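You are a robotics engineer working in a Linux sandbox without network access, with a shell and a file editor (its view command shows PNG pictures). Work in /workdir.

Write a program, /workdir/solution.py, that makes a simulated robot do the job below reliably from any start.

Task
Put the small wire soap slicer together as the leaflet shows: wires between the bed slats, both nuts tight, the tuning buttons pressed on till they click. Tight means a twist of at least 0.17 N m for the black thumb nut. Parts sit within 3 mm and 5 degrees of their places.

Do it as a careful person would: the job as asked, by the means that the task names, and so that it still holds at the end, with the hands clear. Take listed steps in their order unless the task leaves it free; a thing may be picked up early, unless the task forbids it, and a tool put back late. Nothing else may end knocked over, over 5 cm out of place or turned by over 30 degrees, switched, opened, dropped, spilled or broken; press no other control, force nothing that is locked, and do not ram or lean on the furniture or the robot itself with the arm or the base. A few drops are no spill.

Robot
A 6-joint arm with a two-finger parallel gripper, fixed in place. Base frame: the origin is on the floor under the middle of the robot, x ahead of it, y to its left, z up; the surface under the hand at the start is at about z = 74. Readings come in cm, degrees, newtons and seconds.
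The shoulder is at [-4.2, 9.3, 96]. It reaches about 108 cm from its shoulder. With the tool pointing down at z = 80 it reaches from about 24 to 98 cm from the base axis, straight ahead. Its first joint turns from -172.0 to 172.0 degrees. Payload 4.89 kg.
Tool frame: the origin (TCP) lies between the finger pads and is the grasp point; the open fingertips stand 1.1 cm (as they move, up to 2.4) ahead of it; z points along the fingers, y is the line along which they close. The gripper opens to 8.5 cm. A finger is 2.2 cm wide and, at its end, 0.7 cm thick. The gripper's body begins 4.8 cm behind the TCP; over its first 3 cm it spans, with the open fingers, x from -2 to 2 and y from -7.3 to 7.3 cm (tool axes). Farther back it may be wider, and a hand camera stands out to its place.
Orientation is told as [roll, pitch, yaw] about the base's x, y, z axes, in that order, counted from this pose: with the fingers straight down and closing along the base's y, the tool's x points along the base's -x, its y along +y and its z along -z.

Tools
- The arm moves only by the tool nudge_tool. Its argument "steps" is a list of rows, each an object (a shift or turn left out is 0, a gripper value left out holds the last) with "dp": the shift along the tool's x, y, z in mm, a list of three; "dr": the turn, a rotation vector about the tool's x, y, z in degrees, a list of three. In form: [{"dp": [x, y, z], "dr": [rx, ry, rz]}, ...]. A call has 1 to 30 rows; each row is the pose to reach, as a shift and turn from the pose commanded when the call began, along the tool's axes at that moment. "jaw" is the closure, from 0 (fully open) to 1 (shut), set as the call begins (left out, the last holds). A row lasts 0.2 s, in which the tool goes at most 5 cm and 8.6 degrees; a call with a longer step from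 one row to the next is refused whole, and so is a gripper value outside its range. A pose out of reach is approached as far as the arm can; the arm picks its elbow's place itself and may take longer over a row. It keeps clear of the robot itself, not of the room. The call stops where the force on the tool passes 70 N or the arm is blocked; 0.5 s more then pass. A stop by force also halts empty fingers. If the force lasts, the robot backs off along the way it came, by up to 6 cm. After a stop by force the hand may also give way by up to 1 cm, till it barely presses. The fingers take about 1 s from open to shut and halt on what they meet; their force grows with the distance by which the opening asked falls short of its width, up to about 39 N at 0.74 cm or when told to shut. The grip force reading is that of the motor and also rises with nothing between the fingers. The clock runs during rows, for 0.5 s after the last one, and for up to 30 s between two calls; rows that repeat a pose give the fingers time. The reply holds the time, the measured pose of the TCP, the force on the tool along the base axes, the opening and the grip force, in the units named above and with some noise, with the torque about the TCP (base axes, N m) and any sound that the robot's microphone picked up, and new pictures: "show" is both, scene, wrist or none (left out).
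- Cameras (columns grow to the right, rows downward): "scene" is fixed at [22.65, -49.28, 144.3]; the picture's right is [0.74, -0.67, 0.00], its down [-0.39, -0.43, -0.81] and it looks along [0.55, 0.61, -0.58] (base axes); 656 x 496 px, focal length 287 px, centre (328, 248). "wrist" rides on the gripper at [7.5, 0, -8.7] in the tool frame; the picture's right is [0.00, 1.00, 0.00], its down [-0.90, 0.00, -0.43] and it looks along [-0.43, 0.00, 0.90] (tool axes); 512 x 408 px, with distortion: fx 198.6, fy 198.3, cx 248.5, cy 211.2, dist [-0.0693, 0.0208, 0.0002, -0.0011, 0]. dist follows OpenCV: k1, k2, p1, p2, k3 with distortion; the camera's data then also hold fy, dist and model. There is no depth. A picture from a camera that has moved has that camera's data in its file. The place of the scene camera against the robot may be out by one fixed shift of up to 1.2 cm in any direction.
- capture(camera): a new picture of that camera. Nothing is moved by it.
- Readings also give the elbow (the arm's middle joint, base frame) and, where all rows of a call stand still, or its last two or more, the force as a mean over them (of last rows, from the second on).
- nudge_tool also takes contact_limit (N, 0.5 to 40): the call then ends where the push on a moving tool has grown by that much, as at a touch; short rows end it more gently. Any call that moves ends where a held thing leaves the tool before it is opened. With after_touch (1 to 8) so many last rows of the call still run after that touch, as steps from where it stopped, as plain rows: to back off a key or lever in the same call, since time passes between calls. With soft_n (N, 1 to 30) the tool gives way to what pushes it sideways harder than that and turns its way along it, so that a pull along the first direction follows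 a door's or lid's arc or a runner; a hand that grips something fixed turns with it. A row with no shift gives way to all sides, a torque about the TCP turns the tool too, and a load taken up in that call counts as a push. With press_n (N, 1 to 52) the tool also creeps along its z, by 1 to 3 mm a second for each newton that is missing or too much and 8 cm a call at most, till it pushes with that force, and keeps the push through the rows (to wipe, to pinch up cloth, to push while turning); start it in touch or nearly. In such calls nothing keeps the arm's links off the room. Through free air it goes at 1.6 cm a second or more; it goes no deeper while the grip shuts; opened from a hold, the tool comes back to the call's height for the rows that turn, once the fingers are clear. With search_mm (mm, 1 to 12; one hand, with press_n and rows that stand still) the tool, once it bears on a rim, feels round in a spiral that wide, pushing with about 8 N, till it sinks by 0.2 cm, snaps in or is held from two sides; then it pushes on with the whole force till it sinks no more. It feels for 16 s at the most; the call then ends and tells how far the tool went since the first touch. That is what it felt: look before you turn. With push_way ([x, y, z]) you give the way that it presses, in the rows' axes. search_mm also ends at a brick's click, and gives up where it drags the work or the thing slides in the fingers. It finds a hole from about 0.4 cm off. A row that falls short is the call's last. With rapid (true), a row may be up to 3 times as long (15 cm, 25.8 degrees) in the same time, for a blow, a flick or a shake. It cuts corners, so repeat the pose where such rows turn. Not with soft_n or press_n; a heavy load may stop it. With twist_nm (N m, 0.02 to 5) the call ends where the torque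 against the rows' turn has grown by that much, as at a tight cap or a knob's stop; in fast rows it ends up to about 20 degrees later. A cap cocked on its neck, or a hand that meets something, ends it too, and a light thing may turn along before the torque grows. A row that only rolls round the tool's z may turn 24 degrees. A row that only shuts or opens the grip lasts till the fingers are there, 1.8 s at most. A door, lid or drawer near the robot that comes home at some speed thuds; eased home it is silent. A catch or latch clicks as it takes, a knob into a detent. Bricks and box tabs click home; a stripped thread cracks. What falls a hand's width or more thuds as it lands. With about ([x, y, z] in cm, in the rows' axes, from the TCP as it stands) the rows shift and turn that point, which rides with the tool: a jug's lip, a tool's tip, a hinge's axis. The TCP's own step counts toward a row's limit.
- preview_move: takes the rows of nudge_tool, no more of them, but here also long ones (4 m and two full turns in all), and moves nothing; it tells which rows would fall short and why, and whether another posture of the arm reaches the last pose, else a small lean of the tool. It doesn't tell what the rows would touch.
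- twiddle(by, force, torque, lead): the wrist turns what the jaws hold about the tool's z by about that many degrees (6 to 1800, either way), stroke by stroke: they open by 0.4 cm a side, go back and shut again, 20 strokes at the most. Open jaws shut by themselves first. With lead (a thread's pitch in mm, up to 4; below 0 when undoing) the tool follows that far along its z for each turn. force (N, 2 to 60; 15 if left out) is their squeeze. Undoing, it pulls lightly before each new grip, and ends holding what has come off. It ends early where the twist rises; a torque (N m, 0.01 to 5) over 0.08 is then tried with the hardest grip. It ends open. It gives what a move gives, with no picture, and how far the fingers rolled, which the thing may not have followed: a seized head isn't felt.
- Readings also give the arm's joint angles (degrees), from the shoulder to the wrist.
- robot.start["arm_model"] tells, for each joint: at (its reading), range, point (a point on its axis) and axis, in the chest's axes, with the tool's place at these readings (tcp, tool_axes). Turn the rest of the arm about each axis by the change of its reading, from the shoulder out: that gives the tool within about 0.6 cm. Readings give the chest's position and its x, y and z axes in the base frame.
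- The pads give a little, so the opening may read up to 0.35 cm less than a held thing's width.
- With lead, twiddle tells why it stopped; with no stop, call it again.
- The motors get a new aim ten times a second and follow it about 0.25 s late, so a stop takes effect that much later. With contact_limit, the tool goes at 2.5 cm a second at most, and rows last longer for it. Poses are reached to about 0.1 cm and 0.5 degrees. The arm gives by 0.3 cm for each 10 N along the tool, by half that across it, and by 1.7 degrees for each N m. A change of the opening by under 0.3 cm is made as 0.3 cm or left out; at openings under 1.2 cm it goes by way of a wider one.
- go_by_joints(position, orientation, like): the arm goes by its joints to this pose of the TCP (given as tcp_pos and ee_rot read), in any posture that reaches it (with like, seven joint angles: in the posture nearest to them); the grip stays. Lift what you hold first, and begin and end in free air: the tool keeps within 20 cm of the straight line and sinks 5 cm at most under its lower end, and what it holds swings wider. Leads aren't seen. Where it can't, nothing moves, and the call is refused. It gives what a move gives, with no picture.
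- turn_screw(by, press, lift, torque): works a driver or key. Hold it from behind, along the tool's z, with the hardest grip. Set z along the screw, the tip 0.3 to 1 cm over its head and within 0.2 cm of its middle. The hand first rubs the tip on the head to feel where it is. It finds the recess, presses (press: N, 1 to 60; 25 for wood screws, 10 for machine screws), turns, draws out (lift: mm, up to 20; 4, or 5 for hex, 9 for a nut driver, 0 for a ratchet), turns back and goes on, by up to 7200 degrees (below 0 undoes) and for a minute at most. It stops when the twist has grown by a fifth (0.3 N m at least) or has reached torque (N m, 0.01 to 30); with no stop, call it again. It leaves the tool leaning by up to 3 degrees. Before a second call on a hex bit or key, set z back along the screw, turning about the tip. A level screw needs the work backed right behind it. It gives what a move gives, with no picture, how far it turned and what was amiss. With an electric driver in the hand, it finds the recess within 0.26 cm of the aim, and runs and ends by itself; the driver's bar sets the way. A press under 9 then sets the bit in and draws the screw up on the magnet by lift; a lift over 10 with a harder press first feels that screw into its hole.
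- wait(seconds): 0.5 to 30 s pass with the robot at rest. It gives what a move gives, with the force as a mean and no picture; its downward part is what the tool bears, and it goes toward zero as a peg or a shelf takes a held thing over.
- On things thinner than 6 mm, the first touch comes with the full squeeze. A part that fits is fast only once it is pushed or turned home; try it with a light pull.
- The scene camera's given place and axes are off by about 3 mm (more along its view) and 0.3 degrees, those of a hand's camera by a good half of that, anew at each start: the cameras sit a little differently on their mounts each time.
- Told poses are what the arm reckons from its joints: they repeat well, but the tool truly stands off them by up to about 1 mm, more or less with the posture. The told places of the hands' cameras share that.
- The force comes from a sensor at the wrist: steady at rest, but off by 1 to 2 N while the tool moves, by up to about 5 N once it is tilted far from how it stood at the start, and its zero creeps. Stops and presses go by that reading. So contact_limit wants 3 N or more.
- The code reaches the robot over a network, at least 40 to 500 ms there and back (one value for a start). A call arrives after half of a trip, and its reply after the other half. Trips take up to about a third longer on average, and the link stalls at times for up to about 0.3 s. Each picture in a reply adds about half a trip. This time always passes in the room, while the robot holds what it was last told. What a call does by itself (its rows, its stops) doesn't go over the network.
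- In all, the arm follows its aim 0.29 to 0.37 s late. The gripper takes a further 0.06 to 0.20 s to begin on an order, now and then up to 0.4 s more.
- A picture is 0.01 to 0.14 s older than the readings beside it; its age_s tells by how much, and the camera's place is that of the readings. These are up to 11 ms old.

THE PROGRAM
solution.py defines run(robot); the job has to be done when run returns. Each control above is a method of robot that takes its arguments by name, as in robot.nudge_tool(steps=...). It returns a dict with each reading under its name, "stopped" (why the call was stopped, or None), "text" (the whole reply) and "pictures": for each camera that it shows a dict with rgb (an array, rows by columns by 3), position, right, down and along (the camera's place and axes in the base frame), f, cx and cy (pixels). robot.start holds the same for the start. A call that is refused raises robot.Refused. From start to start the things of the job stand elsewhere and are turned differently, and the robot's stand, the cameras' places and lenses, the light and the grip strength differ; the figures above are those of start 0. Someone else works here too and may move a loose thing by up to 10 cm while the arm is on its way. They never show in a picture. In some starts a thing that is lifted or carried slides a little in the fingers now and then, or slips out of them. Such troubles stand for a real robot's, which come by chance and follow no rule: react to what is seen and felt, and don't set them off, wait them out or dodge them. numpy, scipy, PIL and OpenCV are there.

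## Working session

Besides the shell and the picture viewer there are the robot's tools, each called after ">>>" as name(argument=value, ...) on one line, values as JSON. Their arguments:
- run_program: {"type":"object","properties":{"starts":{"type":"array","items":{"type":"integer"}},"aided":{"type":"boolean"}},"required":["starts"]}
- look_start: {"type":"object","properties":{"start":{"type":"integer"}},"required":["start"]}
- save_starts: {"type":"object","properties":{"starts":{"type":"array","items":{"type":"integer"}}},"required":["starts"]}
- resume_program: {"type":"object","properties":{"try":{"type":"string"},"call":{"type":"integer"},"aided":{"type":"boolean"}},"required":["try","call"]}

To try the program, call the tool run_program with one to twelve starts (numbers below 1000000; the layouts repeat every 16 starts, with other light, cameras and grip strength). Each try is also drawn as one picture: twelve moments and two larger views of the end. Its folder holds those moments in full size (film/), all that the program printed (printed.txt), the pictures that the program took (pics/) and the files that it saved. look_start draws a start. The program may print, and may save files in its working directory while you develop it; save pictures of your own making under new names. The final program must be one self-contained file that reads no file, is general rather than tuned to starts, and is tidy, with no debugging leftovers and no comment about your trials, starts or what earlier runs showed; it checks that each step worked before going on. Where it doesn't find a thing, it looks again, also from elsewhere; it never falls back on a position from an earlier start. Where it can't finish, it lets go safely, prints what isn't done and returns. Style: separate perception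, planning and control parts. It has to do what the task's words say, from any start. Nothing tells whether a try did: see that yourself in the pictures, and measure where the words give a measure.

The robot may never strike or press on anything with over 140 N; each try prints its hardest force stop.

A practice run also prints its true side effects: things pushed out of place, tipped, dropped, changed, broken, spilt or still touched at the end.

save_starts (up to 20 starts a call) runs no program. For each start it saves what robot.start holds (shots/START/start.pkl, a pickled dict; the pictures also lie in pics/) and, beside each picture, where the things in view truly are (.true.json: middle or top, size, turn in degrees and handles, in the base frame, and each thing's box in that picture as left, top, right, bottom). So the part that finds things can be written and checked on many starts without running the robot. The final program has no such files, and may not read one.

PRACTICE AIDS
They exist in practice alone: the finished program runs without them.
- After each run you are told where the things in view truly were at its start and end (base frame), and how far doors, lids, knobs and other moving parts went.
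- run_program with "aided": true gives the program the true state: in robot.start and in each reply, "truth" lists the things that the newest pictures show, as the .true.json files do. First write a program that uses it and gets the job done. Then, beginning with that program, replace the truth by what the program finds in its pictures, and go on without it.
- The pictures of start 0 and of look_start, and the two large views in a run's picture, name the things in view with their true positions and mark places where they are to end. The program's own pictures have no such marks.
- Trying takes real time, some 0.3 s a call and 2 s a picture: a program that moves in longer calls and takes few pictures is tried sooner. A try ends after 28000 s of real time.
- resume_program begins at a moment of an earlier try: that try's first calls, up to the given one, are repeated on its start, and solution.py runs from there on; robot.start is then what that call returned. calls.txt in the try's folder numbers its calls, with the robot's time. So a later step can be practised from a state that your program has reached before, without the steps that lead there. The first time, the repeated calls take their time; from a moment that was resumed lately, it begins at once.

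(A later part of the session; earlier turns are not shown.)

View /workdir/runs/018_start11/film.png

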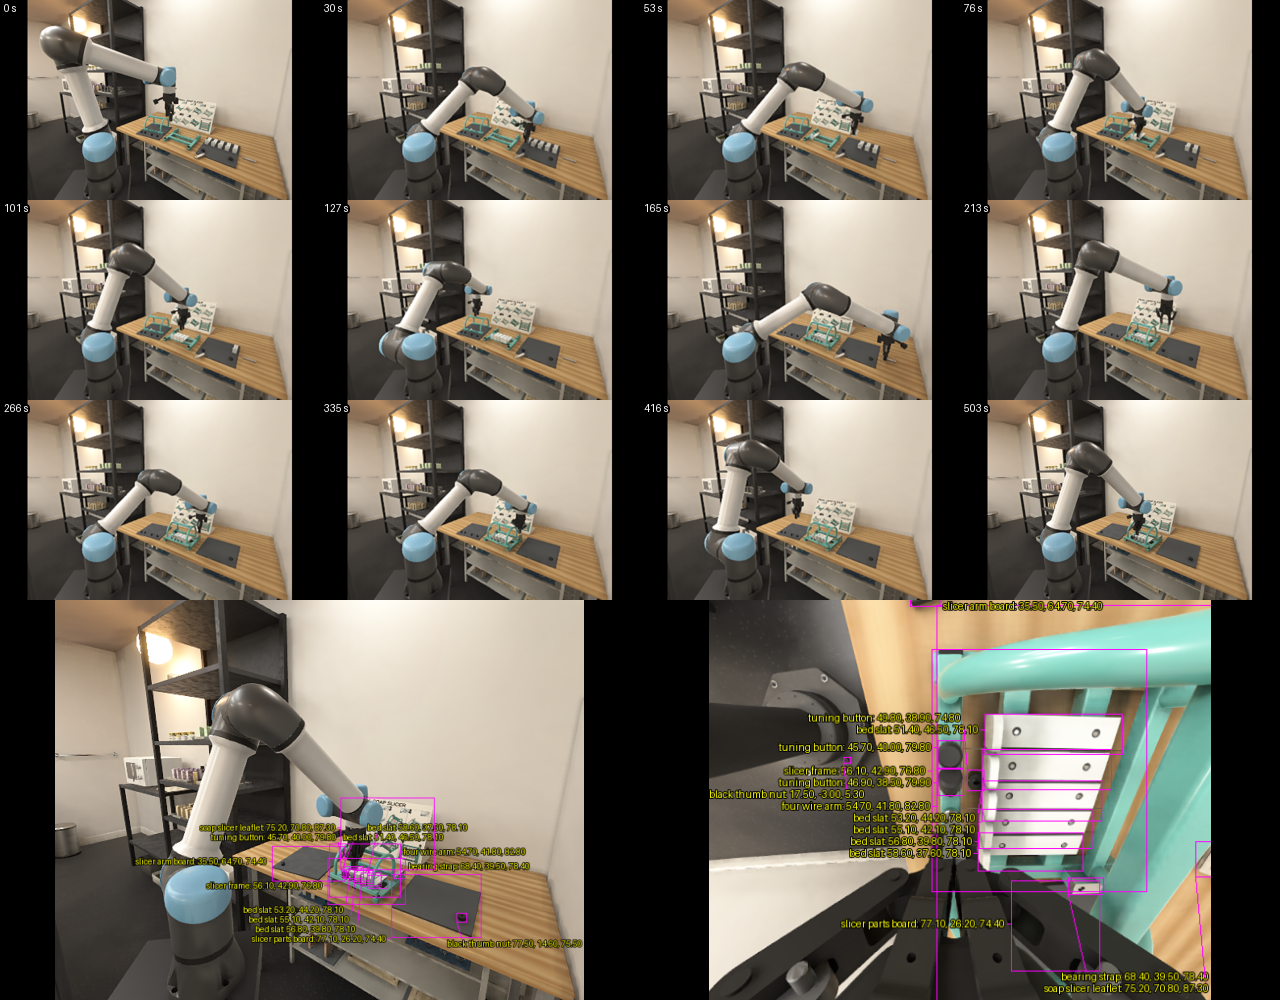

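```bash
cd /workdir; ls; ls src dev runs; wc -l src/*; cat src/00_geometry.py src/10_models.py
```

```text
dev
pics
runs
shots
solution.py
src
start0
dev:
base.py
build.py
dbg.py
dims.py
e1.py
e2.py
e3.py
e4.py
e5.py
e6.py
e7.py
e8.py
layouts.py
lib.py
meas.py
mont.py

runs:
002_start1
003_start0
004_start0
005_start11
006_start21
007_start11
008_start11
009_start11
010_start11
011_start11
012_start11
013_start11
014_start11
015_start11
016_start11
017_start11
018_start11

src:
00_geometry.py
10_models.py
20_vision.py
40_kinematics.py
60_hand.py
  174 src/00_geometry.py
  111 src/10_models.py
  320 src/20_vision.py
   69 src/40_kinematics.py
   69 src/60_hand.py
  743 total
"""Assemble the small wire soap slicer: slats, wire arm, straps, nuts, tuning buttons.

Lengths are in cm, angles in degrees, forces in N. Poses are 4 x 4 matrices; a part's own
frame has its origin in the middle of its underside, with z up.
"""
import itertools
import math
from dataclasses import dataclass, field
from functools import cached_property, lru_cache

import cv2
import numpy as np
from scipy import ndimage, sparse
from scipy.spatial.transform import Rotation

# ======================================================================================
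# Geometry
# ======================================================================================

X, Y, Z = np.eye(3)


def shift(x=0.0, y=0.0, z=0.0):
    pose = np.eye(4)
    pose[:3, 3] = x, y, z
    return pose


def turn(axis, degrees=1.0):
    """Rotation by the vector axis * degrees."""
    pose = np.eye(4)
    pose[:3, :3] = Rotation.from_rotvec(np.multiply(axis, degrees), degrees=True).as_matrix()
    return pose


def inverse(pose):
    result = np.eye(4)
    result[:3, :3] = pose[:3, :3].T
    result[:3, 3] = -pose[:3, :3].T @ pose[:3, 3]
    return result


def apply(pose, points):
    return np.asarray(points, float) @ pose[:3, :3].T + pose[:3, 3]


def rotation_vector(pose):
    return Rotation.from_matrix(pose[:3, :3]).as_rotvec(degrees=True)


def unit(vectors):
    vectors = np.asarray(vectors, float)
    return vectors / np.maximum(np.linalg.norm(vectors, axis=-1, keepdims=True), 1e-9)


def wrap(degrees):
    return (degrees + 180.0) % 360.0 - 180.0


def bearing(vector):
    return math.degrees(math.atan2(vector[1], vector[0]))


def lean(pose):
    """Angle between a pose's z axis and the vertical."""
    return math.degrees(math.acos(np.clip(pose[2, 2], -1.0, 1.0)))


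def upright(x, y, z, yaw=0.0):
    return shift(x, y, z) @ turn(Z, yaw)


def gap(first, second):
    """Distance and angle between two poses."""
    step = inverse(first) @ second
    return np.linalg.norm(step[:3, 3]), np.linalg.norm(rotation_vector(step))


def blend(first, second, share):
    step = inverse(first) @ second
    return first @ shift(*(share * step[:3, 3])) @ turn(rotation_vector(step), share)


@dataclass
class Solid:
    """A box, or a cylinder along its own z. The trim names the edges that pictures show well."""
    pose: np.ndarray
    half: np.ndarray
    cylinder: bool = False
    trim: str = "outline"
    shade: str = "any"
    fillet: float = 0.0

    def moved(self, pose):
        return Solid(pose @ self.pose, self.half, self.cylinder, self.trim, self.shade, self.fillet)


def box(xs, ys, zs, **looks):
    limits = np.sort([xs, ys, zs], axis=1)
    return Solid(shift(*limits.mean(axis=1)), np.diff(limits, axis=1)[:, 0] / 2, **looks)


def beam(start, end, half_x, half_y, **looks):
    """A solid whose z axis runs from start to end and whose x axis stays nearest to x."""
    start, end = np.array(start, float), np.array(end, float)
    along = unit(end - start)
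    second = unit(np.cross(along, X if abs(along[0]) < 0.9 else Y))
    pose = shift(*(start + end) / 2)
    pose[:3, :3] = np.column_stack([np.cross(second, along), second, along])
    return Solid(pose, np.array([half_x, half_y, np.linalg.norm(end - start) / 2]), **looks)


def rod(start, end, radius, **looks):
    return beam(start, end, radius, radius, cylinder=True, **looks)


def post(x, y, zs, radius, **looks):
    return rod((x, y, zs[0]), (x, y, zs[1]), radius, **looks)


class Solids:
    """A group of solids that answers ray and distance queries."""

    def __init__(self, solids):
        solids = [solid for solid in solids if solid.trim != "hole"]
        self.axes = np.array([solid.pose[:3, :3] for solid in solids]).reshape(-1, 3, 3)
        self.centres = np.array([solid.pose[:3, 3] for solid in solids]).reshape(-1, 1, 3)
        self.half = np.array([solid.half for solid in solids]).reshape(-1, 1, 3)
        self.cylinder = np.array([solid.cylinder for solid in solids], bool)

    def _local(self, points):
        return (np.atleast_2d(points)[None] - self.centres) @ self.axes

    def blocks(self, eye, points, pad=0.0):
        """For each point, whether a solid (grown by pad) lies between it and the eye."""
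        start = self._local(eye)
        way = self._local(points) - start
        way[np.abs(way) < 1e-9] = 1e-9
        half = self.half + pad
        low, high = (-half - start) / way, (half - start) / way
        enter, leave = np.minimum(low, high).max(axis=2), np.maximum(low, high).min(axis=2)
        c = self.cylinder
        a = (way[c, :, :2] ** 2).sum(axis=2)
        b = (way[c, :, :2] * start[c, :, :2]).sum(axis=2)
        root = b * b - a * ((start[c, :, :2] ** 2).sum(axis=2) - half[c, :, 0] ** 2)
        reach = np.sqrt(np.maximum(root, 0.0))
        enter[c] = np.maximum(enter[c], (-b - reach) / a)
        leave[c] = np.minimum(leave[c], (-b + reach) / a)
        return ((enter < leave) & (enter < 1.0) & (leave > 0.0)).any(axis=0)

    def distance(self, points):
        """For each point, its signed distance from the nearest solid."""
        local = self._local(points)
        excess = np.abs(local) - self.half
        c = self.cylinder
        excess[c, :, 0] = np.hypot(local[c, :, 0], local[c, :, 1]) - self.half[c, :, 0]
        excess[c, :, 1] = -1e3
        each = np.linalg.norm(np.maximum(excess, 0.0), axis=2) + np.minimum(excess.max(axis=2), 0.0)
        return each.min(axis=0, initial=1e3)


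def skin(solids, spacing):
    """Points spread over the surfaces of solids."""
    points = []
    for solid in solids:
        ticks = [np.linspace(-1, 1, math.ceil(2 * half / spacing) + 1) for half in solid.half]
        grid = np.stack(np.meshgrid(*ticks), axis=-1).reshape(-1, 3)
        grid = grid[np.abs(grid).max(axis=1) > 0.999]
        if solid.cylinder:
            grid[:, :2] = unit(grid[:, :2]) * np.abs(grid[:, :2]).max(axis=1, keepdims=True)
        points.append(apply(solid.pose, grid * solid.half))
    return np.vstack(points)


# ======================================================================================
# The kit and the hand
# ======================================================================================

SIDES = (-1, 1)
PITCH = 2.86                   # between neighbouring slats, and between wires
RAIL_X = 10.4
BAR_YS = (-4.4, 2.4)           # the frame's cross bars, which carry the slat pins
BED_Z, PAD_Z, BLOCK_Z, STUD_Z = 2.2, 2.6, 4.0, 5.6
DOWEL_Y, AXLE_Y, STUD_Y = 4.7, 6.4, 9.9
SLAT_HOLE_YS = (-3.04, 3.76)
SLAT_STOP_YS = (-5.55, -4.85)
SLAT_STOP_Z = 3.8
PLATE = 0.9                    # thickness of a slat and of a strap
ARM_BAR_Y = 8.1
HANDLE_ZS = (10.85, 12.4)
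TUNER_ZS = (2.2, 3.1)
KNOB_HEIGHT = 1.5              # of a nut and of a button
BOARD_THICKNESS = 0.8


def hole(x, y, z, radius):
    return post(x, y, (z - 0.1, z), radius, trim="hole", shade="light")


def frame_solids():
    tube, block = dict(shade="teal", fillet=0.25), dict(shade="teal", fillet=0.08)
    solids = [box((-9.4, 9.4), (y - 1.1, y + 1.1), (0.3, BED_Z + 0.04), **tube) for y in BAR_YS]
    solids += [post(PITCH * k, y, (BED_Z, BED_Z + 0.7), 0.3, fillet=0.08) for k in range(-2, 3) for y in BAR_YS]
    for side in SIDES:
        x, xs = side * RAIL_X, (side * 9.43, side * 11.21)
        solids += [box((side * 9.31, side * 11.5), (-11.2, 11.2), (0.3, BED_Z + 0.03), **tube),
                   box(xs, (3.8, AXLE_Y - 0.58), (BED_Z, BLOCK_Z), **block),
                   box(xs, (AXLE_Y + 0.58, 10.8), (BED_Z, BLOCK_Z), **block),
                   box(xs, (AXLE_Y - 0.58, AXLE_Y + 0.58), (BED_Z, 2.8), trim="none", shade="teal"),
                   box((side * 9.36, side * 11.2), (-10.68, -8.92), (BED_Z, PAD_Z), shade="dark", fillet=0.05),
                   post(x, DOWEL_Y, (BLOCK_Z, BLOCK_Z + 0.62), 0.29, fillet=0.08),
                   post(x, STUD_Y, (BLOCK_Z, STUD_Z), 0.27, fillet=0.08)]
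    return solids


def slat_solids():
    return [box((-1.3, 1.3), (SLAT_STOP_YS[1], 5.55), (0, PLATE), trim="creases", shade="light"),
            box((-1.28, 1.28), SLAT_STOP_YS, (0, SLAT_STOP_Z), shade="light", fillet=0.1),
            *(hole(0, y, PLATE, 0.315) for y in SLAT_HOLE_YS)]


def arm_solids():
    tube = dict(shade="teal", fillet=0.2)
    solids = [box((-10.8, 10.8), (-ARM_BAR_Y - 0.92, -ARM_BAR_Y + 0.92), (0.05, 1.6), **tube),
              box((-9.42, 9.42), (ARM_BAR_Y - 0.78, ARM_BAR_Y + 0.78), (0.05, 1.6), **tube),
              box((-8.3, 8.3), (-0.78, 0.78), HANDLE_ZS, **tube)]
    for k in range(4):
        solids += [post(PITCH * (k - 1.5), -ARM_BAR_Y, (1.6, TUNER_ZS[0]), 0.775),
                   post(PITCH * (k - 1.5), -ARM_BAR_Y, TUNER_ZS, 0.28, trim="none")]
    for side in SIDES:
        bow = [(ARM_BAR_Y * math.cos(a), 5.0 + 6.65 * math.sin(a)) for a in np.linspace(0, math.pi, 15)]
        bow = [(side * 8.4, y, z) for y, z in [(ARM_BAR_Y, 1.5), *bow, (-ARM_BAR_Y, 1.5)]]
        solids += [rod(start, end, 0.67, trim="sides", shade="teal") for start, end in zip(bow, bow[1:])]
        solids.append(rod((side * 9.4, ARM_BAR_Y, 0.8), (side * 11.25, ARM_BAR_Y, 0.8), 0.47))
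    return solids


def strap_solids():
    return [box((-0.79, 0.79), (-3.49, 3.49), (0, PLATE), trim="creases"),
            *(hole(0, side * (STUD_Y - DOWEL_Y) / 2, PLATE, 0.35) for side in SIDES)]


def nut_solids():
    return [post(0, 0, (0, KNOB_HEIGHT), 1.26, shade="dark", fillet=0.08), hole(0, 0, KNOB_HEIGHT, 0.31)]


def button_solids():
    return [post(0, 0, (0, KNOB_HEIGHT), 0.9, shade="dark", fillet=0.15)]


SHAPES = {"frame": frame_solids(), "slat": slat_solids(), "arm": arm_solids(),
          "strap": strap_solids(), "nut": nut_solids(), "button": button_solids()}

FULL_OPENING = 8.5
LENS = shift(7.5, 0, -8.8) @ turn(Y, -25.4) @ turn(Z, 90)   # the wrist camera in the tool frame


def fingertip(opening):
    """How far the fingertips stand ahead of the TCP; the finger links swing on an arc."""
    return math.sqrt(5.75 ** 2 - (opening / 2 - 0.57) ** 2) - 3.3


def hand_solids(opening):
    """The fingers with their links and the gripper's body, in the tool frame."""
    half, tip = opening / 2, fingertip(opening)
    swing = math.radians(47 * (1 - opening / FULL_OPENING) - 7)
    solids = [post(0, 0, (-19, -8.6), 3.8), box((-3.0, 3.0), (-3.4, 3.4), (-8.6, -6.1))]
    for side in SIDES:
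        knuckle = (0, side * (half + 0.75), tip - 4.45)
        heel = (0, side * (half + 2.5), tip - 5.1)
        crank = (0, side * (3.06 + 3.17 * math.cos(swing)), -8.35 + 3.17 * math.sin(swing))
        solids += [box((-1.1, 1.1), (side * half, side * (half + 0.7)), (tip - 3.8, tip)),
                   box((-0.75, 0.75), (side * (half + 0.7), side * (half + 1.25)), (tip - 4.5, tip - 1.2)),
                   rod(np.subtract(knuckle, 1.8 * X), np.add(knuckle, 1.8 * X), 0.55),
                   rod(np.subtract(heel, 1.35 * X), np.add(heel, 1.35 * X), 0.55),
                   beam(knuckle, heel, 0.75, 0.6), beam(heel, crank, 1.35, 0.55),
                   beam((0, side * 1.32, -7.75), knuckle, 1.95, 0.6),
                   beam((0, side * 3.06, -8.35), crank, 1.0, 0.7)]
    return solids


HOUSINGS = [box((-1.9, 1.9), (-1.9, 1.9), (-2.8, 0.1)).moved(LENS),
            box((-5.4, -3.5), (-1.6, 1.6), (-12.2, -8.0))]
```

```bash
cd /workdir; cat src/20_vision.py
```

```text
# ======================================================================================
# Perception: pictures and the fitting of part models to their edges
# ======================================================================================

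class View:
    """One wrist picture, with the hand's pose and opening at that moment."""

    def __init__(self, picture, tool, opening, mount=np.eye(4)):
        self.rgb = np.asarray(picture["rgb"], np.float32)
        self.tool, self.opening, self.mount = tool, opening, mount
        left, _, right = np.linalg.svd(np.array([picture[k] for k in ("right", "down", "along")], float).T)
        self.told = shift(*picture["position"])
        self.told[:3, :3] = left @ right
        self.focal = np.array([picture["f"], picture.get("fy", picture["f"])], float)
        self.centre = np.array([picture["cx"], picture["cy"]], float)
        self.distortion = np.array(picture.get("dist", np.zeros(5)), float)

    @property
    def camera(self):
        """The camera's pose, corrected by what is known of its mount."""
        return self.told @ self.mount

    @property
    def eye(self):
        return self.camera[:3, 3]

    def project(self, points):
        local = apply(inverse(self.camera), points)
        depth = np.maximum(local[..., 2], 1e-3)
        x, y = np.clip(local[..., 0] / depth, -3, 3), np.clip(local[..., 1] / depth, -3, 3)
        k1, k2, p1, p2, k3 = self.distortion
        r = x * x + y * y
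        gain = 1 + r * (k1 + r * (k2 + r * k3))
        bent = np.stack([x * gain + 2 * p1 * x * y + p2 * (r + 2 * x * x),
                         y * gain + 2 * p2 * x * y + p1 * (r + 2 * y * y)], axis=-1)
        return bent * self.focal + self.centre

    def on_level(self, pixels, height):
        """Where the rays through these pixels meet a level plane."""
        matrix = np.array([[self.focal[0], 0, self.centre[0]], [0, self.focal[1], self.centre[1]], [0, 0, 1]])
        flat = cv2.undistortPoints(np.reshape(pixels, (-1, 1, 2)).astype(float), matrix, self.distortion)[:, 0]
        rays = np.column_stack([flat, np.ones(len(flat))]) @ self.camera[:3, :3].T
        return self.eye + rays * ((height - self.eye[2]) / np.minimum(rays[:, 2:], -1e-3))

    @cached_property
    def clear(self):
        """Mask of the pixels that the hand itself does not cover."""
        mask = np.ones(self.rgb.shape[:2], np.uint8)
        for solid in hand_solids(self.opening):
            points = apply(self.tool, skin([solid], 1.5))
            points = points[apply(inverse(self.camera), points)[:, 2] > 1.0]
            cv2.fillConvexPoly(mask, cv2.convexHull(np.round(self.project(points)).astype(np.int32)), 0)
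        mask[[0, -1]], mask[:, [0, -1]] = 0, 0
        return cv2.erode(mask, np.ones((7, 7), np.uint8)).astype(np.float32)

    @cached_property
    def smooth(self):
        return cv2.GaussianBlur(self.rgb, (0, 0), 0.6)

    @staticmethod
    def read(image, pixels):
        """Bilinear samples of an image; zero outside it."""
        shape = pixels.shape[:-1]
        flat = np.asarray(pixels, np.float32).reshape(shape[0], -1, 2)
        return cv2.remap(image, flat, None, cv2.INTER_LINEAR).reshape(shape + image.shape[2:])


def tealness(rgb):
    """Above zero on the painted steel whatever its shading, below zero on wood."""
    return (rgb[..., 1] - rgb[..., 0]) / (rgb[..., 1] + rgb[..., 0] + 10.0)


GRAZING = 0.45     # paint seen at a flatter angle mirrors its surroundings and has no clear edge
SHADES = ("any", "teal", "light", "dark")     # how a part differs from what lies beside it


def box_edges(solid, eye, spacing):
    """Points, tangents, outward directions and shade of a box's visible edges, in its own frame."""
    for along, (first, second) in enumerate(((1, 2), (0, 2), (0, 1))):
        length = solid.half[along] - min(0.2, solid.half[along] / 2)
        count = max(1, round(2 * length / spacing))
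        for signs in itertools.product(SIDES, SIDES):
            faces = np.eye(3)[[first, second]] * np.array(signs)[:, None]
            corner = faces.sum(axis=0) * (solid.half - solid.fillet)
            tangent = np.eye(3)[along]
            facing = faces @ unit(eye - corner)
            outward = unit(np.cross(tangent, eye - corner))
            outward *= np.sign(outward @ faces.sum(axis=0))
            if facing.min() < 0.03 and facing.max() > (GRAZING if solid.shade == "teal" else 0.1):
                bulge, shade = outward, solid.shade
            elif facing.min() > 0.15 and solid.trim == "creases":
                bulge, shade = unit(faces.sum(axis=0)), "any"
            else:
                continue
            steps = (np.arange(count) + 0.5) / count * 2 * length - length
            points = corner + solid.fillet * bulge + steps[:, None] * tangent
            yield points, np.tile(tangent, (count, 1)), np.tile(outward, (count, 1)), shade


def cylinder_edges(solid, eye, spacing):
    """The same for a cylinder, or for the rim of a hole (where outward points into the hole)."""
    radius, _, length = solid.half
    distance = math.hypot(eye[0], eye[1])
    if solid.trim != "hole" and distance > radius:
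        count = max(1, round(2 * length / spacing))
        heights = ((np.arange(count) + 0.5) / count * 2 - 1) * (length - solid.fillet)
        for side in SIDES:
            angle = math.atan2(eye[1], eye[0]) + side * math.acos(radius / distance)
            outward = np.array([math.cos(angle), math.sin(angle), 0.0])
            yield (radius * outward + heights[:, None] * Z, np.tile(Z, (count, 1)), np.tile(outward, (count, 1)),
                   solid.shade)
    if solid.trim == "sides":
        return
    angles = np.linspace(0, 2 * math.pi, max(20 if solid.trim == "hole" else 10, round(2 * math.pi * radius / spacing * 1.5)), endpoint=False)
    radial = np.column_stack([np.cos(angles), np.sin(angles), 0 * angles])
    tangents = np.cross(Z, radial)
    for end in SIDES:
        rim = (radius - solid.fillet) * radial + end * (length - solid.fillet) * Z
        cap_shows = end * eye[2] > length
        if solid.trim == "hole":
            if end > 0 and cap_shows:
                yield rim, tangents, -radial, solid.shade
            continue
        keep = (((eye - rim) * radial).sum(axis=1) > 0) != cap_shows
        outward = unit(np.cross(tangents, eye - rim))
        outward *= np.sign((outward * (radial + end * Z)).sum(axis=1, keepdims=True))
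        yield (rim + solid.fillet * outward)[keep], tangents[keep], outward[keep], solid.shade


@dataclass
class Edges:
    """Samples of a model's visible edges in one picture."""
    points: np.ndarray
    pixels: np.ndarray
    normals: np.ndarray
    shades: np.ndarray
    runs: np.ndarray          # samples of one run lie on the same edge and share its errors

    def only(self, keep):
        return Edges(*(values[keep] for values in vars(self).values()))


def visible_edges(view, solids, others=(), spacing=0.3):
    """Edges of the solids that neither they, the other solids nor the hand hide."""
    eye = view.eye
    columns = [(np.zeros((0, 3)),) * 3 + (np.zeros(0, int),) * 2]
    for solid in solids:
        if solid.trim != "none":
            trace = cylinder_edges if solid.cylinder else box_edges
            for points, tangents, outward, shade in trace(solid, apply(inverse(solid.pose), eye), spacing):
                axes = solid.pose[:3, :3].T
                columns.append((apply(solid.pose, points), tangents @ axes, outward @ axes,
                                np.full(len(points), SHADES.index(shade)), np.full(len(points), len(columns))))
    points, tangents, outward, shades, runs = (np.concatenate(column) for column in zip(*columns))
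    pixels = view.project(points)
    along = unit(view.project(points + 0.01 * tangents) - pixels)
    normals = along[:, ::-1] * (1, -1)
    normals *= np.sign((normals * (view.project(points + 0.01 * outward) - pixels)).sum(axis=1, keepdims=True))
    edges = Edges(points, pixels, normals, shades, runs)
    if not len(points):
        return edges
    keep = view.read(view.clear, pixels) > 0.99
    keep &= ~Solids(solids).blocks(eye, points + 0.1 * unit(eye - points), -0.09)
    keep &= ~Solids(others).blocks(eye, points + 0.5 * unit(eye - points), 0.08)
    beyond = points + outward * 0.012 * np.linalg.norm(eye - points, axis=1, keepdims=True)
    painted = Solids([solid for solid in (*solids, *others) if solid.shade == "teal"])
    keep &= ~(painted.blocks(eye, 2 * beyond - eye) & (shades == SHADES.index("teal")))
    return edges.only(keep)


PROFILE_STEP = 0.5


def edge_strength(view, edges, offsets):
    """How well the picture shows each edge at these distances (pixels) along its normal."""
    steps = np.concatenate([[offsets[0] - (offsets[1] - offsets[0])], offsets,
                            [offsets[-1] + (offsets[1] - offsets[0])]])
    line = edges.pixels[:, None] + steps[None, :, None] * edges.normals[:, None]
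    along = edges.normals[:, None, ::-1] * (0.9, -0.9)
    rgb = sum(view.read(view.smooth, line + k * along) for k in (-1, 0, 1)) / 3
    span = steps[2] - steps[0]
    drop = (rgb[:, :-2] - rgb[:, 2:]) / span
    level = rgb.mean(axis=(1, 2))[:, None] + 25.0
    by_shade = (np.linalg.norm(drop, axis=2) / math.sqrt(3) / level,
                (drop[..., 1] - drop[..., 0]) * 1.3 / level,
                drop @ (0.15, 0.25, 0.6) / level,
                -drop.mean(axis=2) / level)
    return np.maximum(np.choose(edges.shades[:, None], by_shade), 0.0) * view.read(view.clear, line[:, 1:-1])


def edge_peaks(view, edges, reach):
    """Offsets along the normals, the edge strength there, and a weight for each of its peaks."""
    offsets = np.arange(-math.ceil(reach / PROFILE_STEP) - 1, math.ceil(reach / PROFILE_STEP) + 2) * PROFILE_STEP
    strength = edge_strength(view, edges, offsets)
    peaks = np.zeros_like(strength)
    peaks[:, 1:-1] = (strength[:, 1:-1] >= strength[:, :-2]) & (strength[:, 1:-1] > strength[:, 2:])
    return offsets, strength, peaks * np.clip((strength - 0.012) / 0.04, 0, 1)


def match_edges(view, edges, reach):
    """Distance (pixels) from each sample to the picture's best edge nearby, and a weight for it."""
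    offsets, strength, peaks = edge_peaks(view, edges, reach)
    merit = strength * (peaks > 0) * np.exp(-0.5 * (offsets / reach) ** 2)
    rows, best = np.arange(len(merit)), merit[:, 1:-1].argmax(axis=1) + 1
    before, peak, after = (strength[rows, best + k] for k in (-1, 0, 1))
    between = 0.5 * (before - after) / np.minimum(before - 2 * peak + after, -1e-9)
    return offsets[best] + PROFILE_STEP * np.clip(between, -1, 1), peaks[rows, best]


def pixel_slopes(view, edges):
    """How far each sample moves along its normal (pixels) when it shifts by 1 cm along x, y, z."""
    return np.column_stack([((view.project(edges.points + 0.01 * axis) - edges.pixels) * edges.normals).sum(axis=1)
                            for axis in (X, Y, Z)]) / 0.01


def twist_slopes(slopes, points, pose):
    """The same for shifts (cm) along and turns (degrees) about a pose's own axes."""
    axes = pose[:3, :3]
    return np.hstack([slopes @ axes, np.radians(np.cross(points - pose[:3, 3], slopes)) @ axes])


def twisted(pose, twist):
    return pose @ shift(*twist[:3]) @ turn(twist[3:])


def twist_between(first, second):
    step = inverse(first) @ second
    return np.concatenate([step[:3, 3], rotation_vector(step)])


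@dataclass
class Fit:
    pose: np.ndarray
    support: float        # the share of the visible edges that the pictures bear out
    count: int


LEVEL = (5.0, 5.0, 0.02, 0.05, 0.05, 30.0)      # how far a part that lies level may be off its guess
MOUNT = (0.2, 0.2, 0.2, 0.2, 0.2, 0.2)          # and the camera off its told place
EDGE_NOISE, RUN_NOISE = 0.5, 0.2                # pixels, of one sample and of a whole edge
MODEL_NOISE = 0.025


def search_pose(views, shape, guess, play, others, reach, spacing):
    """The pose within reach (pixels) of the guess at which most edges agree with the pictures."""
    solids = [solid.moved(guess) for solid in shape]
    slopes, tables = [], []
    for view in views:
        edges = visible_edges(view, solids, others, spacing)
        if len(edges.points):
            slopes.append(twist_slopes(pixel_slopes(view, edges), edges.points, guess))
            offsets, _, peaks = edge_peaks(view, edges, 1.5 * reach)
            tables.append(peaks)
    if not slopes:
        return guess
    slopes, table, play = np.vstack(slopes), np.vstack(tables), np.array(play)
    random = np.random.default_rng(0)
    twists = np.zeros((1, 6))
    for jitter, blur in ((reach / 2.5, 1.0 + reach / 8), (reach / 6, 1.3), (0.7, 0.9), (0.3, 0.7)):
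        spread = np.linalg.inv(slopes.T @ slopes / len(slopes) / jitter ** 2 + np.diag(play ** -2.0))
        twists = np.vstack([twists, np.repeat(twists, 1500 // len(twists), axis=0)])
        twists[-1500:] += random.standard_normal((1500, 6)) @ np.linalg.cholesky(spread).T
        nearness = np.exp(-0.5 * ((offsets[:, None] - offsets) / blur) ** 2)
        merit = np.minimum(table @ nearness, 1.0)
        merit[:, [0, -1]] = 0.0
        columns = np.clip(np.rint((twists @ slopes.T - offsets[0]) / PROFILE_STEP), 0, len(offsets) - 1)
        scores = merit[np.arange(len(merit)), columns.astype(int)].mean(axis=1)
        twists = twists[np.argsort(0.005 * ((twists / play) ** 2).sum(axis=1) - scores)[:30]]
    return twisted(guess, twists[0])


def robust_step(rows, misses, weights, runs, scales, reach, stiffness, drift):
    """Least squares that shuns outliers and lets each run of samples be off as a whole."""
    members = sparse.csr_matrix((np.ones(len(runs)), (np.unique(runs, return_inverse=True)[1], np.arange(len(runs)))))
    slack = RUN_NOISE ** 2 + (MODEL_NOISE * (members @ scales) / (members @ np.ones(len(runs)))) ** 2
    data = np.column_stack([rows, misses])
    step = np.zeros(len(drift))
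    for share in (0.8, 0.5, 0.35, 0.3):
        trust = weights / (1 + ((misses - rows @ step) / (share * reach)) ** 2) ** 2 / EDGE_NOISE ** 2
        sums = members @ (data * trust[:, None])
        moments = data.T @ (data * trust[:, None]) - sums.T @ (sums / (members @ trust + 1 / slack)[:, None])
        step = np.linalg.solve(moments[:-1, :-1] + np.diag(stiffness), moments[:-1, -1] - stiffness * drift)
    return step


def fit_part(views, shape, guess, play=LEVEL, others=(), search=8, reaches=(2.5, 1.5, 1.5), spacing=0.3,
             calibrate=False):
    """Refine a part's pose so that its edges fall on those in the pictures.

    The play gives the spread of the pose about the guess, along and about its own axes.
    With calibrate, the camera's mount is refined too and written into the views.
    """
    pose = search_pose(views, shape, guess, play, others, search, 1.5 * spacing) if search else guess
    mount, swell = views[0].mount, 0.0
    stiffness = 1 / np.array([*play, *(MOUNT if calibrate else (1e-6,) * 6), 0.15]) ** 2
    for reach in reaches:
        solids = [solid.moved(pose) for solid in shape]
        columns = []
        for number, view in enumerate(views):
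            edges = visible_edges(view, solids, others, spacing)
            if len(edges.points):
                slopes = pixel_slopes(view, edges)
                rows = np.hstack([twist_slopes(slopes, edges.points, pose),
                                  -twist_slopes(slopes, edges.points, view.camera), np.ones((len(slopes), 1))])
                columns.append((rows, *match_edges(view, edges, reach), edges.runs + 10000 * number,
                                np.linalg.norm(slopes, axis=1)))
        if not columns:
            return Fit(guess, 0.0, 0)
        rows, misses, weights, runs, scales = (np.concatenate(column) for column in zip(*columns))
        misses = misses - swell
        drift = np.concatenate([twist_between(guess, pose), twist_between(np.eye(4), mount) * calibrate, [swell]])
        step = robust_step(rows, misses, weights, runs, scales, reach, stiffness, drift)
        pose, swell = twisted(pose, step[:6]), swell + step[12]
        if calibrate:
            mount = twisted(mount, step[6:12])
            for view in views:
                view.mount = mount
    return Fit(pose, float((weights * (np.abs(misses - rows @ step) < 1.0)).mean()), len(misses))
```

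```bash
cd /workdir; cat src/40_kinematics.py src/60_hand.py dev/build.py dev/dbg.py dev/lib.py dev/layouts.py
```

```text
# ======================================================================================
# Planning: what the arm can reach, and paths between poses
# ======================================================================================

POINTING_DOWN = turn(Y, 180)


def hand_pose(position, yaw, pitch=0.0):
    """The hand pointing down with its camera facing the heading yaw, then tipped forward."""
    return upright(*position, yaw) @ turn(Y, -pitch) @ POINTING_DOWN


class Kinematics:
    """Closed-form postures of the six-joint arm, elbow up and wrist above the tool."""
    ROLL_LIMIT = 165.0

    def __init__(self, start):
        model = start["arm_model"]
        points, axes = np.array(model["point"], float), np.array(model["axis"], float)
        chest, across = np.array(start["chest position"], float), axes[1]

        def span(first, second):
            return np.linalg.norm(np.cross(second - first, across))

        self.base = chest + points[0] * (1, 1, 0) + points[1] * Z
        self.upper, self.fore = span(points[1], points[3]), span(points[3], points[4])
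        wrist = points[5] + axes[5] * ((points[6] - points[5]) @ axes[5])
        self.offset = (wrist - points[0]) @ across
        self.link = span(points[4], wrist)
        self.hand = np.linalg.norm(np.array(model["tcp"]) - wrist)

    def posture(self, tool):
        """The first joint's angle, the last joint's angle, and the reach (cm) to spare."""
        wrist = tool[:3, 3] - self.hand * tool[:3, 2] - self.base
        radius = max(math.hypot(wrist[0], wrist[1]), self.offset + 1.0)
        pan = bearing(wrist) - math.degrees(math.asin(self.offset / radius))
        across = turn(Z, pan)[:3, 1]
        outward = unit(np.cross(tool[:3, 2], across))
        stretch = np.linalg.norm(np.cross(wrist - self.link * outward, across))
        roll = math.degrees(math.atan2(outward @ tool[:3, 1], -outward @ tool[:3, 0]))
        return pan, roll, min(self.upper + self.fore - 0.25 - stretch, stretch - 22.0)

    def spare(self, tool):
        """Reach to spare (cm); negative where the pose is out of reach or the last joint at its end."""
        _, roll, reach = self.posture(tool)
        return reach if abs(roll) <= self.ROLL_LIMIT else -abs(roll) / 10

    def between(self, first, second, share):
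        """A pose on the way from first to second, along which the last joint never wraps round."""
        tilts, yaws = [], []
        for pose in (first, second):
            axis = np.cross(-Z, pose[:3, 2])
            tilts.append(unit(axis) * math.degrees(math.atan2(np.linalg.norm(axis), -pose[2, 2])))
            yaw = bearing((turn(-tilts[-1]) @ pose)[:3, 0] * -1)
            pan, roll, _ = self.posture(pose)
            yaws.append(pan - roll + wrap(yaw - pan + roll))
        position, tilt, yaw = ((1 - share) * a + share * b for a, b in ((first[:3, 3], second[:3, 3]), tilts, yaws))
        return shift(*position) @ turn(tilt) @ turn(Z, yaw) @ POINTING_DOWN

    def path(self, first, second, speed=4.4, spin=7.5):
        """Poses for one row each (speed in cm, spin in degrees a row), easing in and out."""
        samples = [self.between(first, second, share) for share in np.linspace(0, 1, 9)]
        angle = sum(gap(a, b)[1] for a, b in zip(samples, samples[1:]))
        rows = max(gap(first, second)[0] / speed, angle / spin)
        weights = np.ones(max(1, math.ceil(rows + (1 if rows > 0.3 else 0))))
        weights[[0, -1]] = 0.5
        return [self.between(first, second, share) for share in np.cumsum(weights) / weights.sum()]


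# ======================================================================================
# Control: the hand
# ======================================================================================

class Hand:
    """Moves the tool to poses in the base frame and keeps the latest readings."""

    def __init__(self, robot):
        self.robot, self.reading = robot, robot.start
        self.kinematics = Kinematics(robot.start)
        self.aim = self.pose
        self.mount = np.eye(4)

    @property
    def pose(self):
        pose = shift(*self.reading["tcp_pos"])
        pose[:3, :3] = Rotation.from_euler("xyz", self.reading["ee_rot"], degrees=True).as_matrix()
        return pose @ POINTING_DOWN

    @property
    def opening(self):
        return float(np.clip(self.reading["width"], 0.0, FULL_OPENING))

    @property
    def force(self):
        return np.array(self.reading.get("mean force", self.reading["ft_force"]), float)

    def follow(self, poses, opening=None, **options):
        """Go through the poses, one row each. Returns why the robot stopped early, or None."""
        if opening is not None:
            options["jaw"] = float(np.clip(1 - opening / FULL_OPENING, 0.0, 1.0))
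        while poses:
            back = inverse(self.aim)
            count = next((k for k, pose in enumerate(poses[:30]) if gap(self.aim, pose)[1] > 150), 30)
            steps = [back @ pose for pose in poses[:count]]
            self.reading = self.robot.nudge_tool(
                steps=[{"dp": (10 * step[:3, 3]).tolist(), "dr": rotation_vector(step).tolist()} for step in steps],
                **options)
            if self.reading["stopped"] or "press_n" in options:
                self.aim = self.pose
                return self.reading["stopped"]
            self.aim, poses = poses[len(steps) - 1], poses[count:]
            distance, angle = gap(self.aim, self.pose)
            if distance > 2.0 or angle > 5.0:
                raise RuntimeError("the hand did not arrive")
        return None

    def move(self, *goals, speed=4.4, **options):
        """Go straight from goal to goal."""
        poses = [self.aim]
        for goal in goals:
            poses += self.kinematics.path(poses[-1], goal, speed)
        return self.follow(poses[1:], **options)

    def jump(self, goal):
        """Go by the joints to a pose nearby, after which the commanded pose is known exactly."""
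        angles = Rotation.from_matrix((goal @ POINTING_DOWN)[:3, :3]).as_euler("xyz", degrees=True)
        self.reading = self.robot.go_by_joints(position=goal[:3, 3].tolist(), orientation=angles.tolist(),
                                               like=list(self.reading["joint angles"]))
        self.aim = goal

    def rest(self, rows=2, **options):
        return self.follow([self.aim] * rows, **options)

    def look(self):
        self.rest(1, show="wrist")
        return View(self.reading["pictures"]["wrist"], self.pose, self.opening, self.mount)


import glob,sys
src=''.join(open(f).read() for f in sorted(glob.glob('/workdir/src/*.py')))
for extra in sys.argv[1:]: src+='\n\n'+open(extra).read()
open('/workdir/solution.py','w').write(src.rstrip()+'\n')
compile(src,'solution.py','exec')
import pickle as _pk
np.set_printoptions(precision=3,suppress=True,linewidth=160)
def show(p): return '[%.2f %.2f %.2f|%.1f %.1f]'%(*p[:3,3],bearing(p[:3,0]),lean(p))
_look=Hand.look; _n=[0]
def _look2(self,*a,**k):
    v=_look(self,*a,**k); _n[0]+=1
    pic=dict(self.reading['pictures']['wrist']); pic['rgb']=np.asarray(pic['rgb'],np.uint8)
    _pk.dump(dict(pic=pic,tool=v.tool,opening=v.opening,mount=v.mount,truth=self.reading.get('truth'),t=self.reading['t']),open('v%03d.pkl'%_n[0],'wb')); v.n=_n[0]
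    return v
Hand.look=_look2
def truths(r):
    T={}
    for t in r['truth']:
        k={'slicer frame':'frame','four wire arm':'arm','bed slat':'slat','bearing strap':'strap','black thumb nut':'nut','tuning button':'button'}.get(t['name'])
        if k: T.setdefault(k,[]).append(upright(*t['centre'][:2],t['foot_top_z'][0],t['yaw']))
    return T
def resumed(robot,n):
    st=_pk.load(open('/workdir/shots/%d/start.pkl'%(n%16),'rb'))
    print('keys',list(robot.start))
    robot.start.setdefault('arm_model',st['arm_model']); return st
import glob,pickle,sys,json,os,time
sys.path.insert(0,'/workdir/dev')
from mont import mont
for _f in sorted(glob.glob('/workdir/src/*.py')): exec(compile(open(_f).read(),_f,'exec'))
np.set_printoptions(precision=3,suppress=True,linewidth=160)
def tool_of(r):
    T=shift(*r['tcp_pos']); T[:3,:3]=Rotation.from_euler('xyz',r['ee_rot'],degrees=True).as_matrix()@np.diag([-1.,1,-1]); return T
def old_view(f,opening=8.5):
    r=pickle.load(open(f,'rb')); v=View(r['pictures']['wrist'],np.eye(4),opening); v.tool=v.told@inverse(LENS); return v
def draw(view,items,scale=3,crop=None,mask=False,gain=1.0,others=()):
    im=np.clip(view.rgb[...,::-1]*gain,0,255).astype(np.uint8)
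    if mask: im[view.clear<.5]=(im[view.clear<.5]*.6+[0,0,90]).astype(np.uint8)
    im=cv2.resize(im,None,fx=scale,fy=scale,interpolation=cv2.INTER_CUBIC)
    P=[]
    for shape,pose in items:
        e=visible_edges(view,[s.moved(pose) for s in shape],others)
        if not len(e.points): continue
        m,w=match_edges(view,e,1.5)
        for p,mm,ww in zip(e.pixels,m,w):
            q=(p+.5)*scale-.5; P.append(q)
            cv2.circle(im,(int(q[0]*16),int(q[1]*16)),16,(0,0,255) if ww>.5 and abs(mm)<1 else (255,0,0),-1,cv2.LINE_AA,4)
    if crop=='auto' and P:
        P=np.array(P); lo=np.maximum(P.min(0)-12*scale,0).astype(int); hi=(P.max(0)+12*scale).astype(int); im=im[lo[1]:hi[1],lo[0]:hi[0]]
    elif crop and crop!='auto': im=im[crop[1]*scale:crop[3]*scale,crop[0]*scale:crop[2]*scale]
    return im
def show(p): return '[%.3f %.3f %.3f | yaw %.2f lean %.2f]'%(*p[:3,3],bearing(p[:3,0]),lean(p))
def lv(f):
    r=pickle.load(open(f,'rb')); v=View(r['pic'],r['tool'],r['opening'],r['mount']); v.truth=r['truth']; v.t=r['t']; return v
exec(open('/workdir/dev/lib.py').read())
def truth(n):
    T={}
    for f in ('scene','wrist'):
        j=json.load(open('/workdir/shots/%d/pics/000_%s.true.json'%(n,f)))
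        for t in (j if isinstance(j,list) else j['things']): T[(t['name'],tuple(t['centre']))]=t
    return list(T.values())
if __name__=='__main__':
  ims=[]
  for n in range(16):
    im=np.full((330,620,3),255,np.uint8); R=turn(Z,45)
    def px(p): q=apply(R,np.c_[p,np.zeros(len(p))]); return np.c_[(q[:,0]+60)*4.3,(110-q[:,1])*4.3].astype(np.int32)
    for t in sorted(truth(n),key=lambda t:-t['size'][0]*t['size'][1]):
        P=upright(*t['centre'],t['yaw']); s=np.array(t['size'])/2
        c=apply(P,np.array([[-1,-1,0],[1,-1,0],[1,1,0],[-1,1,0]])*s)[:,:2]
        col={'slicer frame':(0,160,0),'four wire arm':(160,160,0),'bearing strap':(0,0,255)}.get(t['name'],(0,0,0))
        cv2.polylines(im,[px(c)],True,col,1,cv2.LINE_AA)
        if t['name'] in('slicer frame','four wire arm','bed slat'): cv2.polylines(im,[px(c[:2])],False,col,3)
        if t['name']=='bearing strap': cv2.putText(im,'%.1f/%d'%(t['foot_top_z'][0]-74,t['tilt']),tuple(px(c)[0]+(5,-8)),0,.4,(255,0,0))
    a=np.linspace(-.2,1.8,60); cv2.polylines(im,[px(np.c_[6+92*np.cos(a),92*np.sin(a)])],False,(180,180,180))
    cv2.putText(im,str(n),(5,20),0,.7,(0,0,0)); cv2.rectangle(im,(0,0),(619,329),(0,0,0)); ims.append(im)
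  mont(ims,'pics/a.png',3,1)
  print({t['name']:t['size'] for n in range(16) for t in truth(n)})
```

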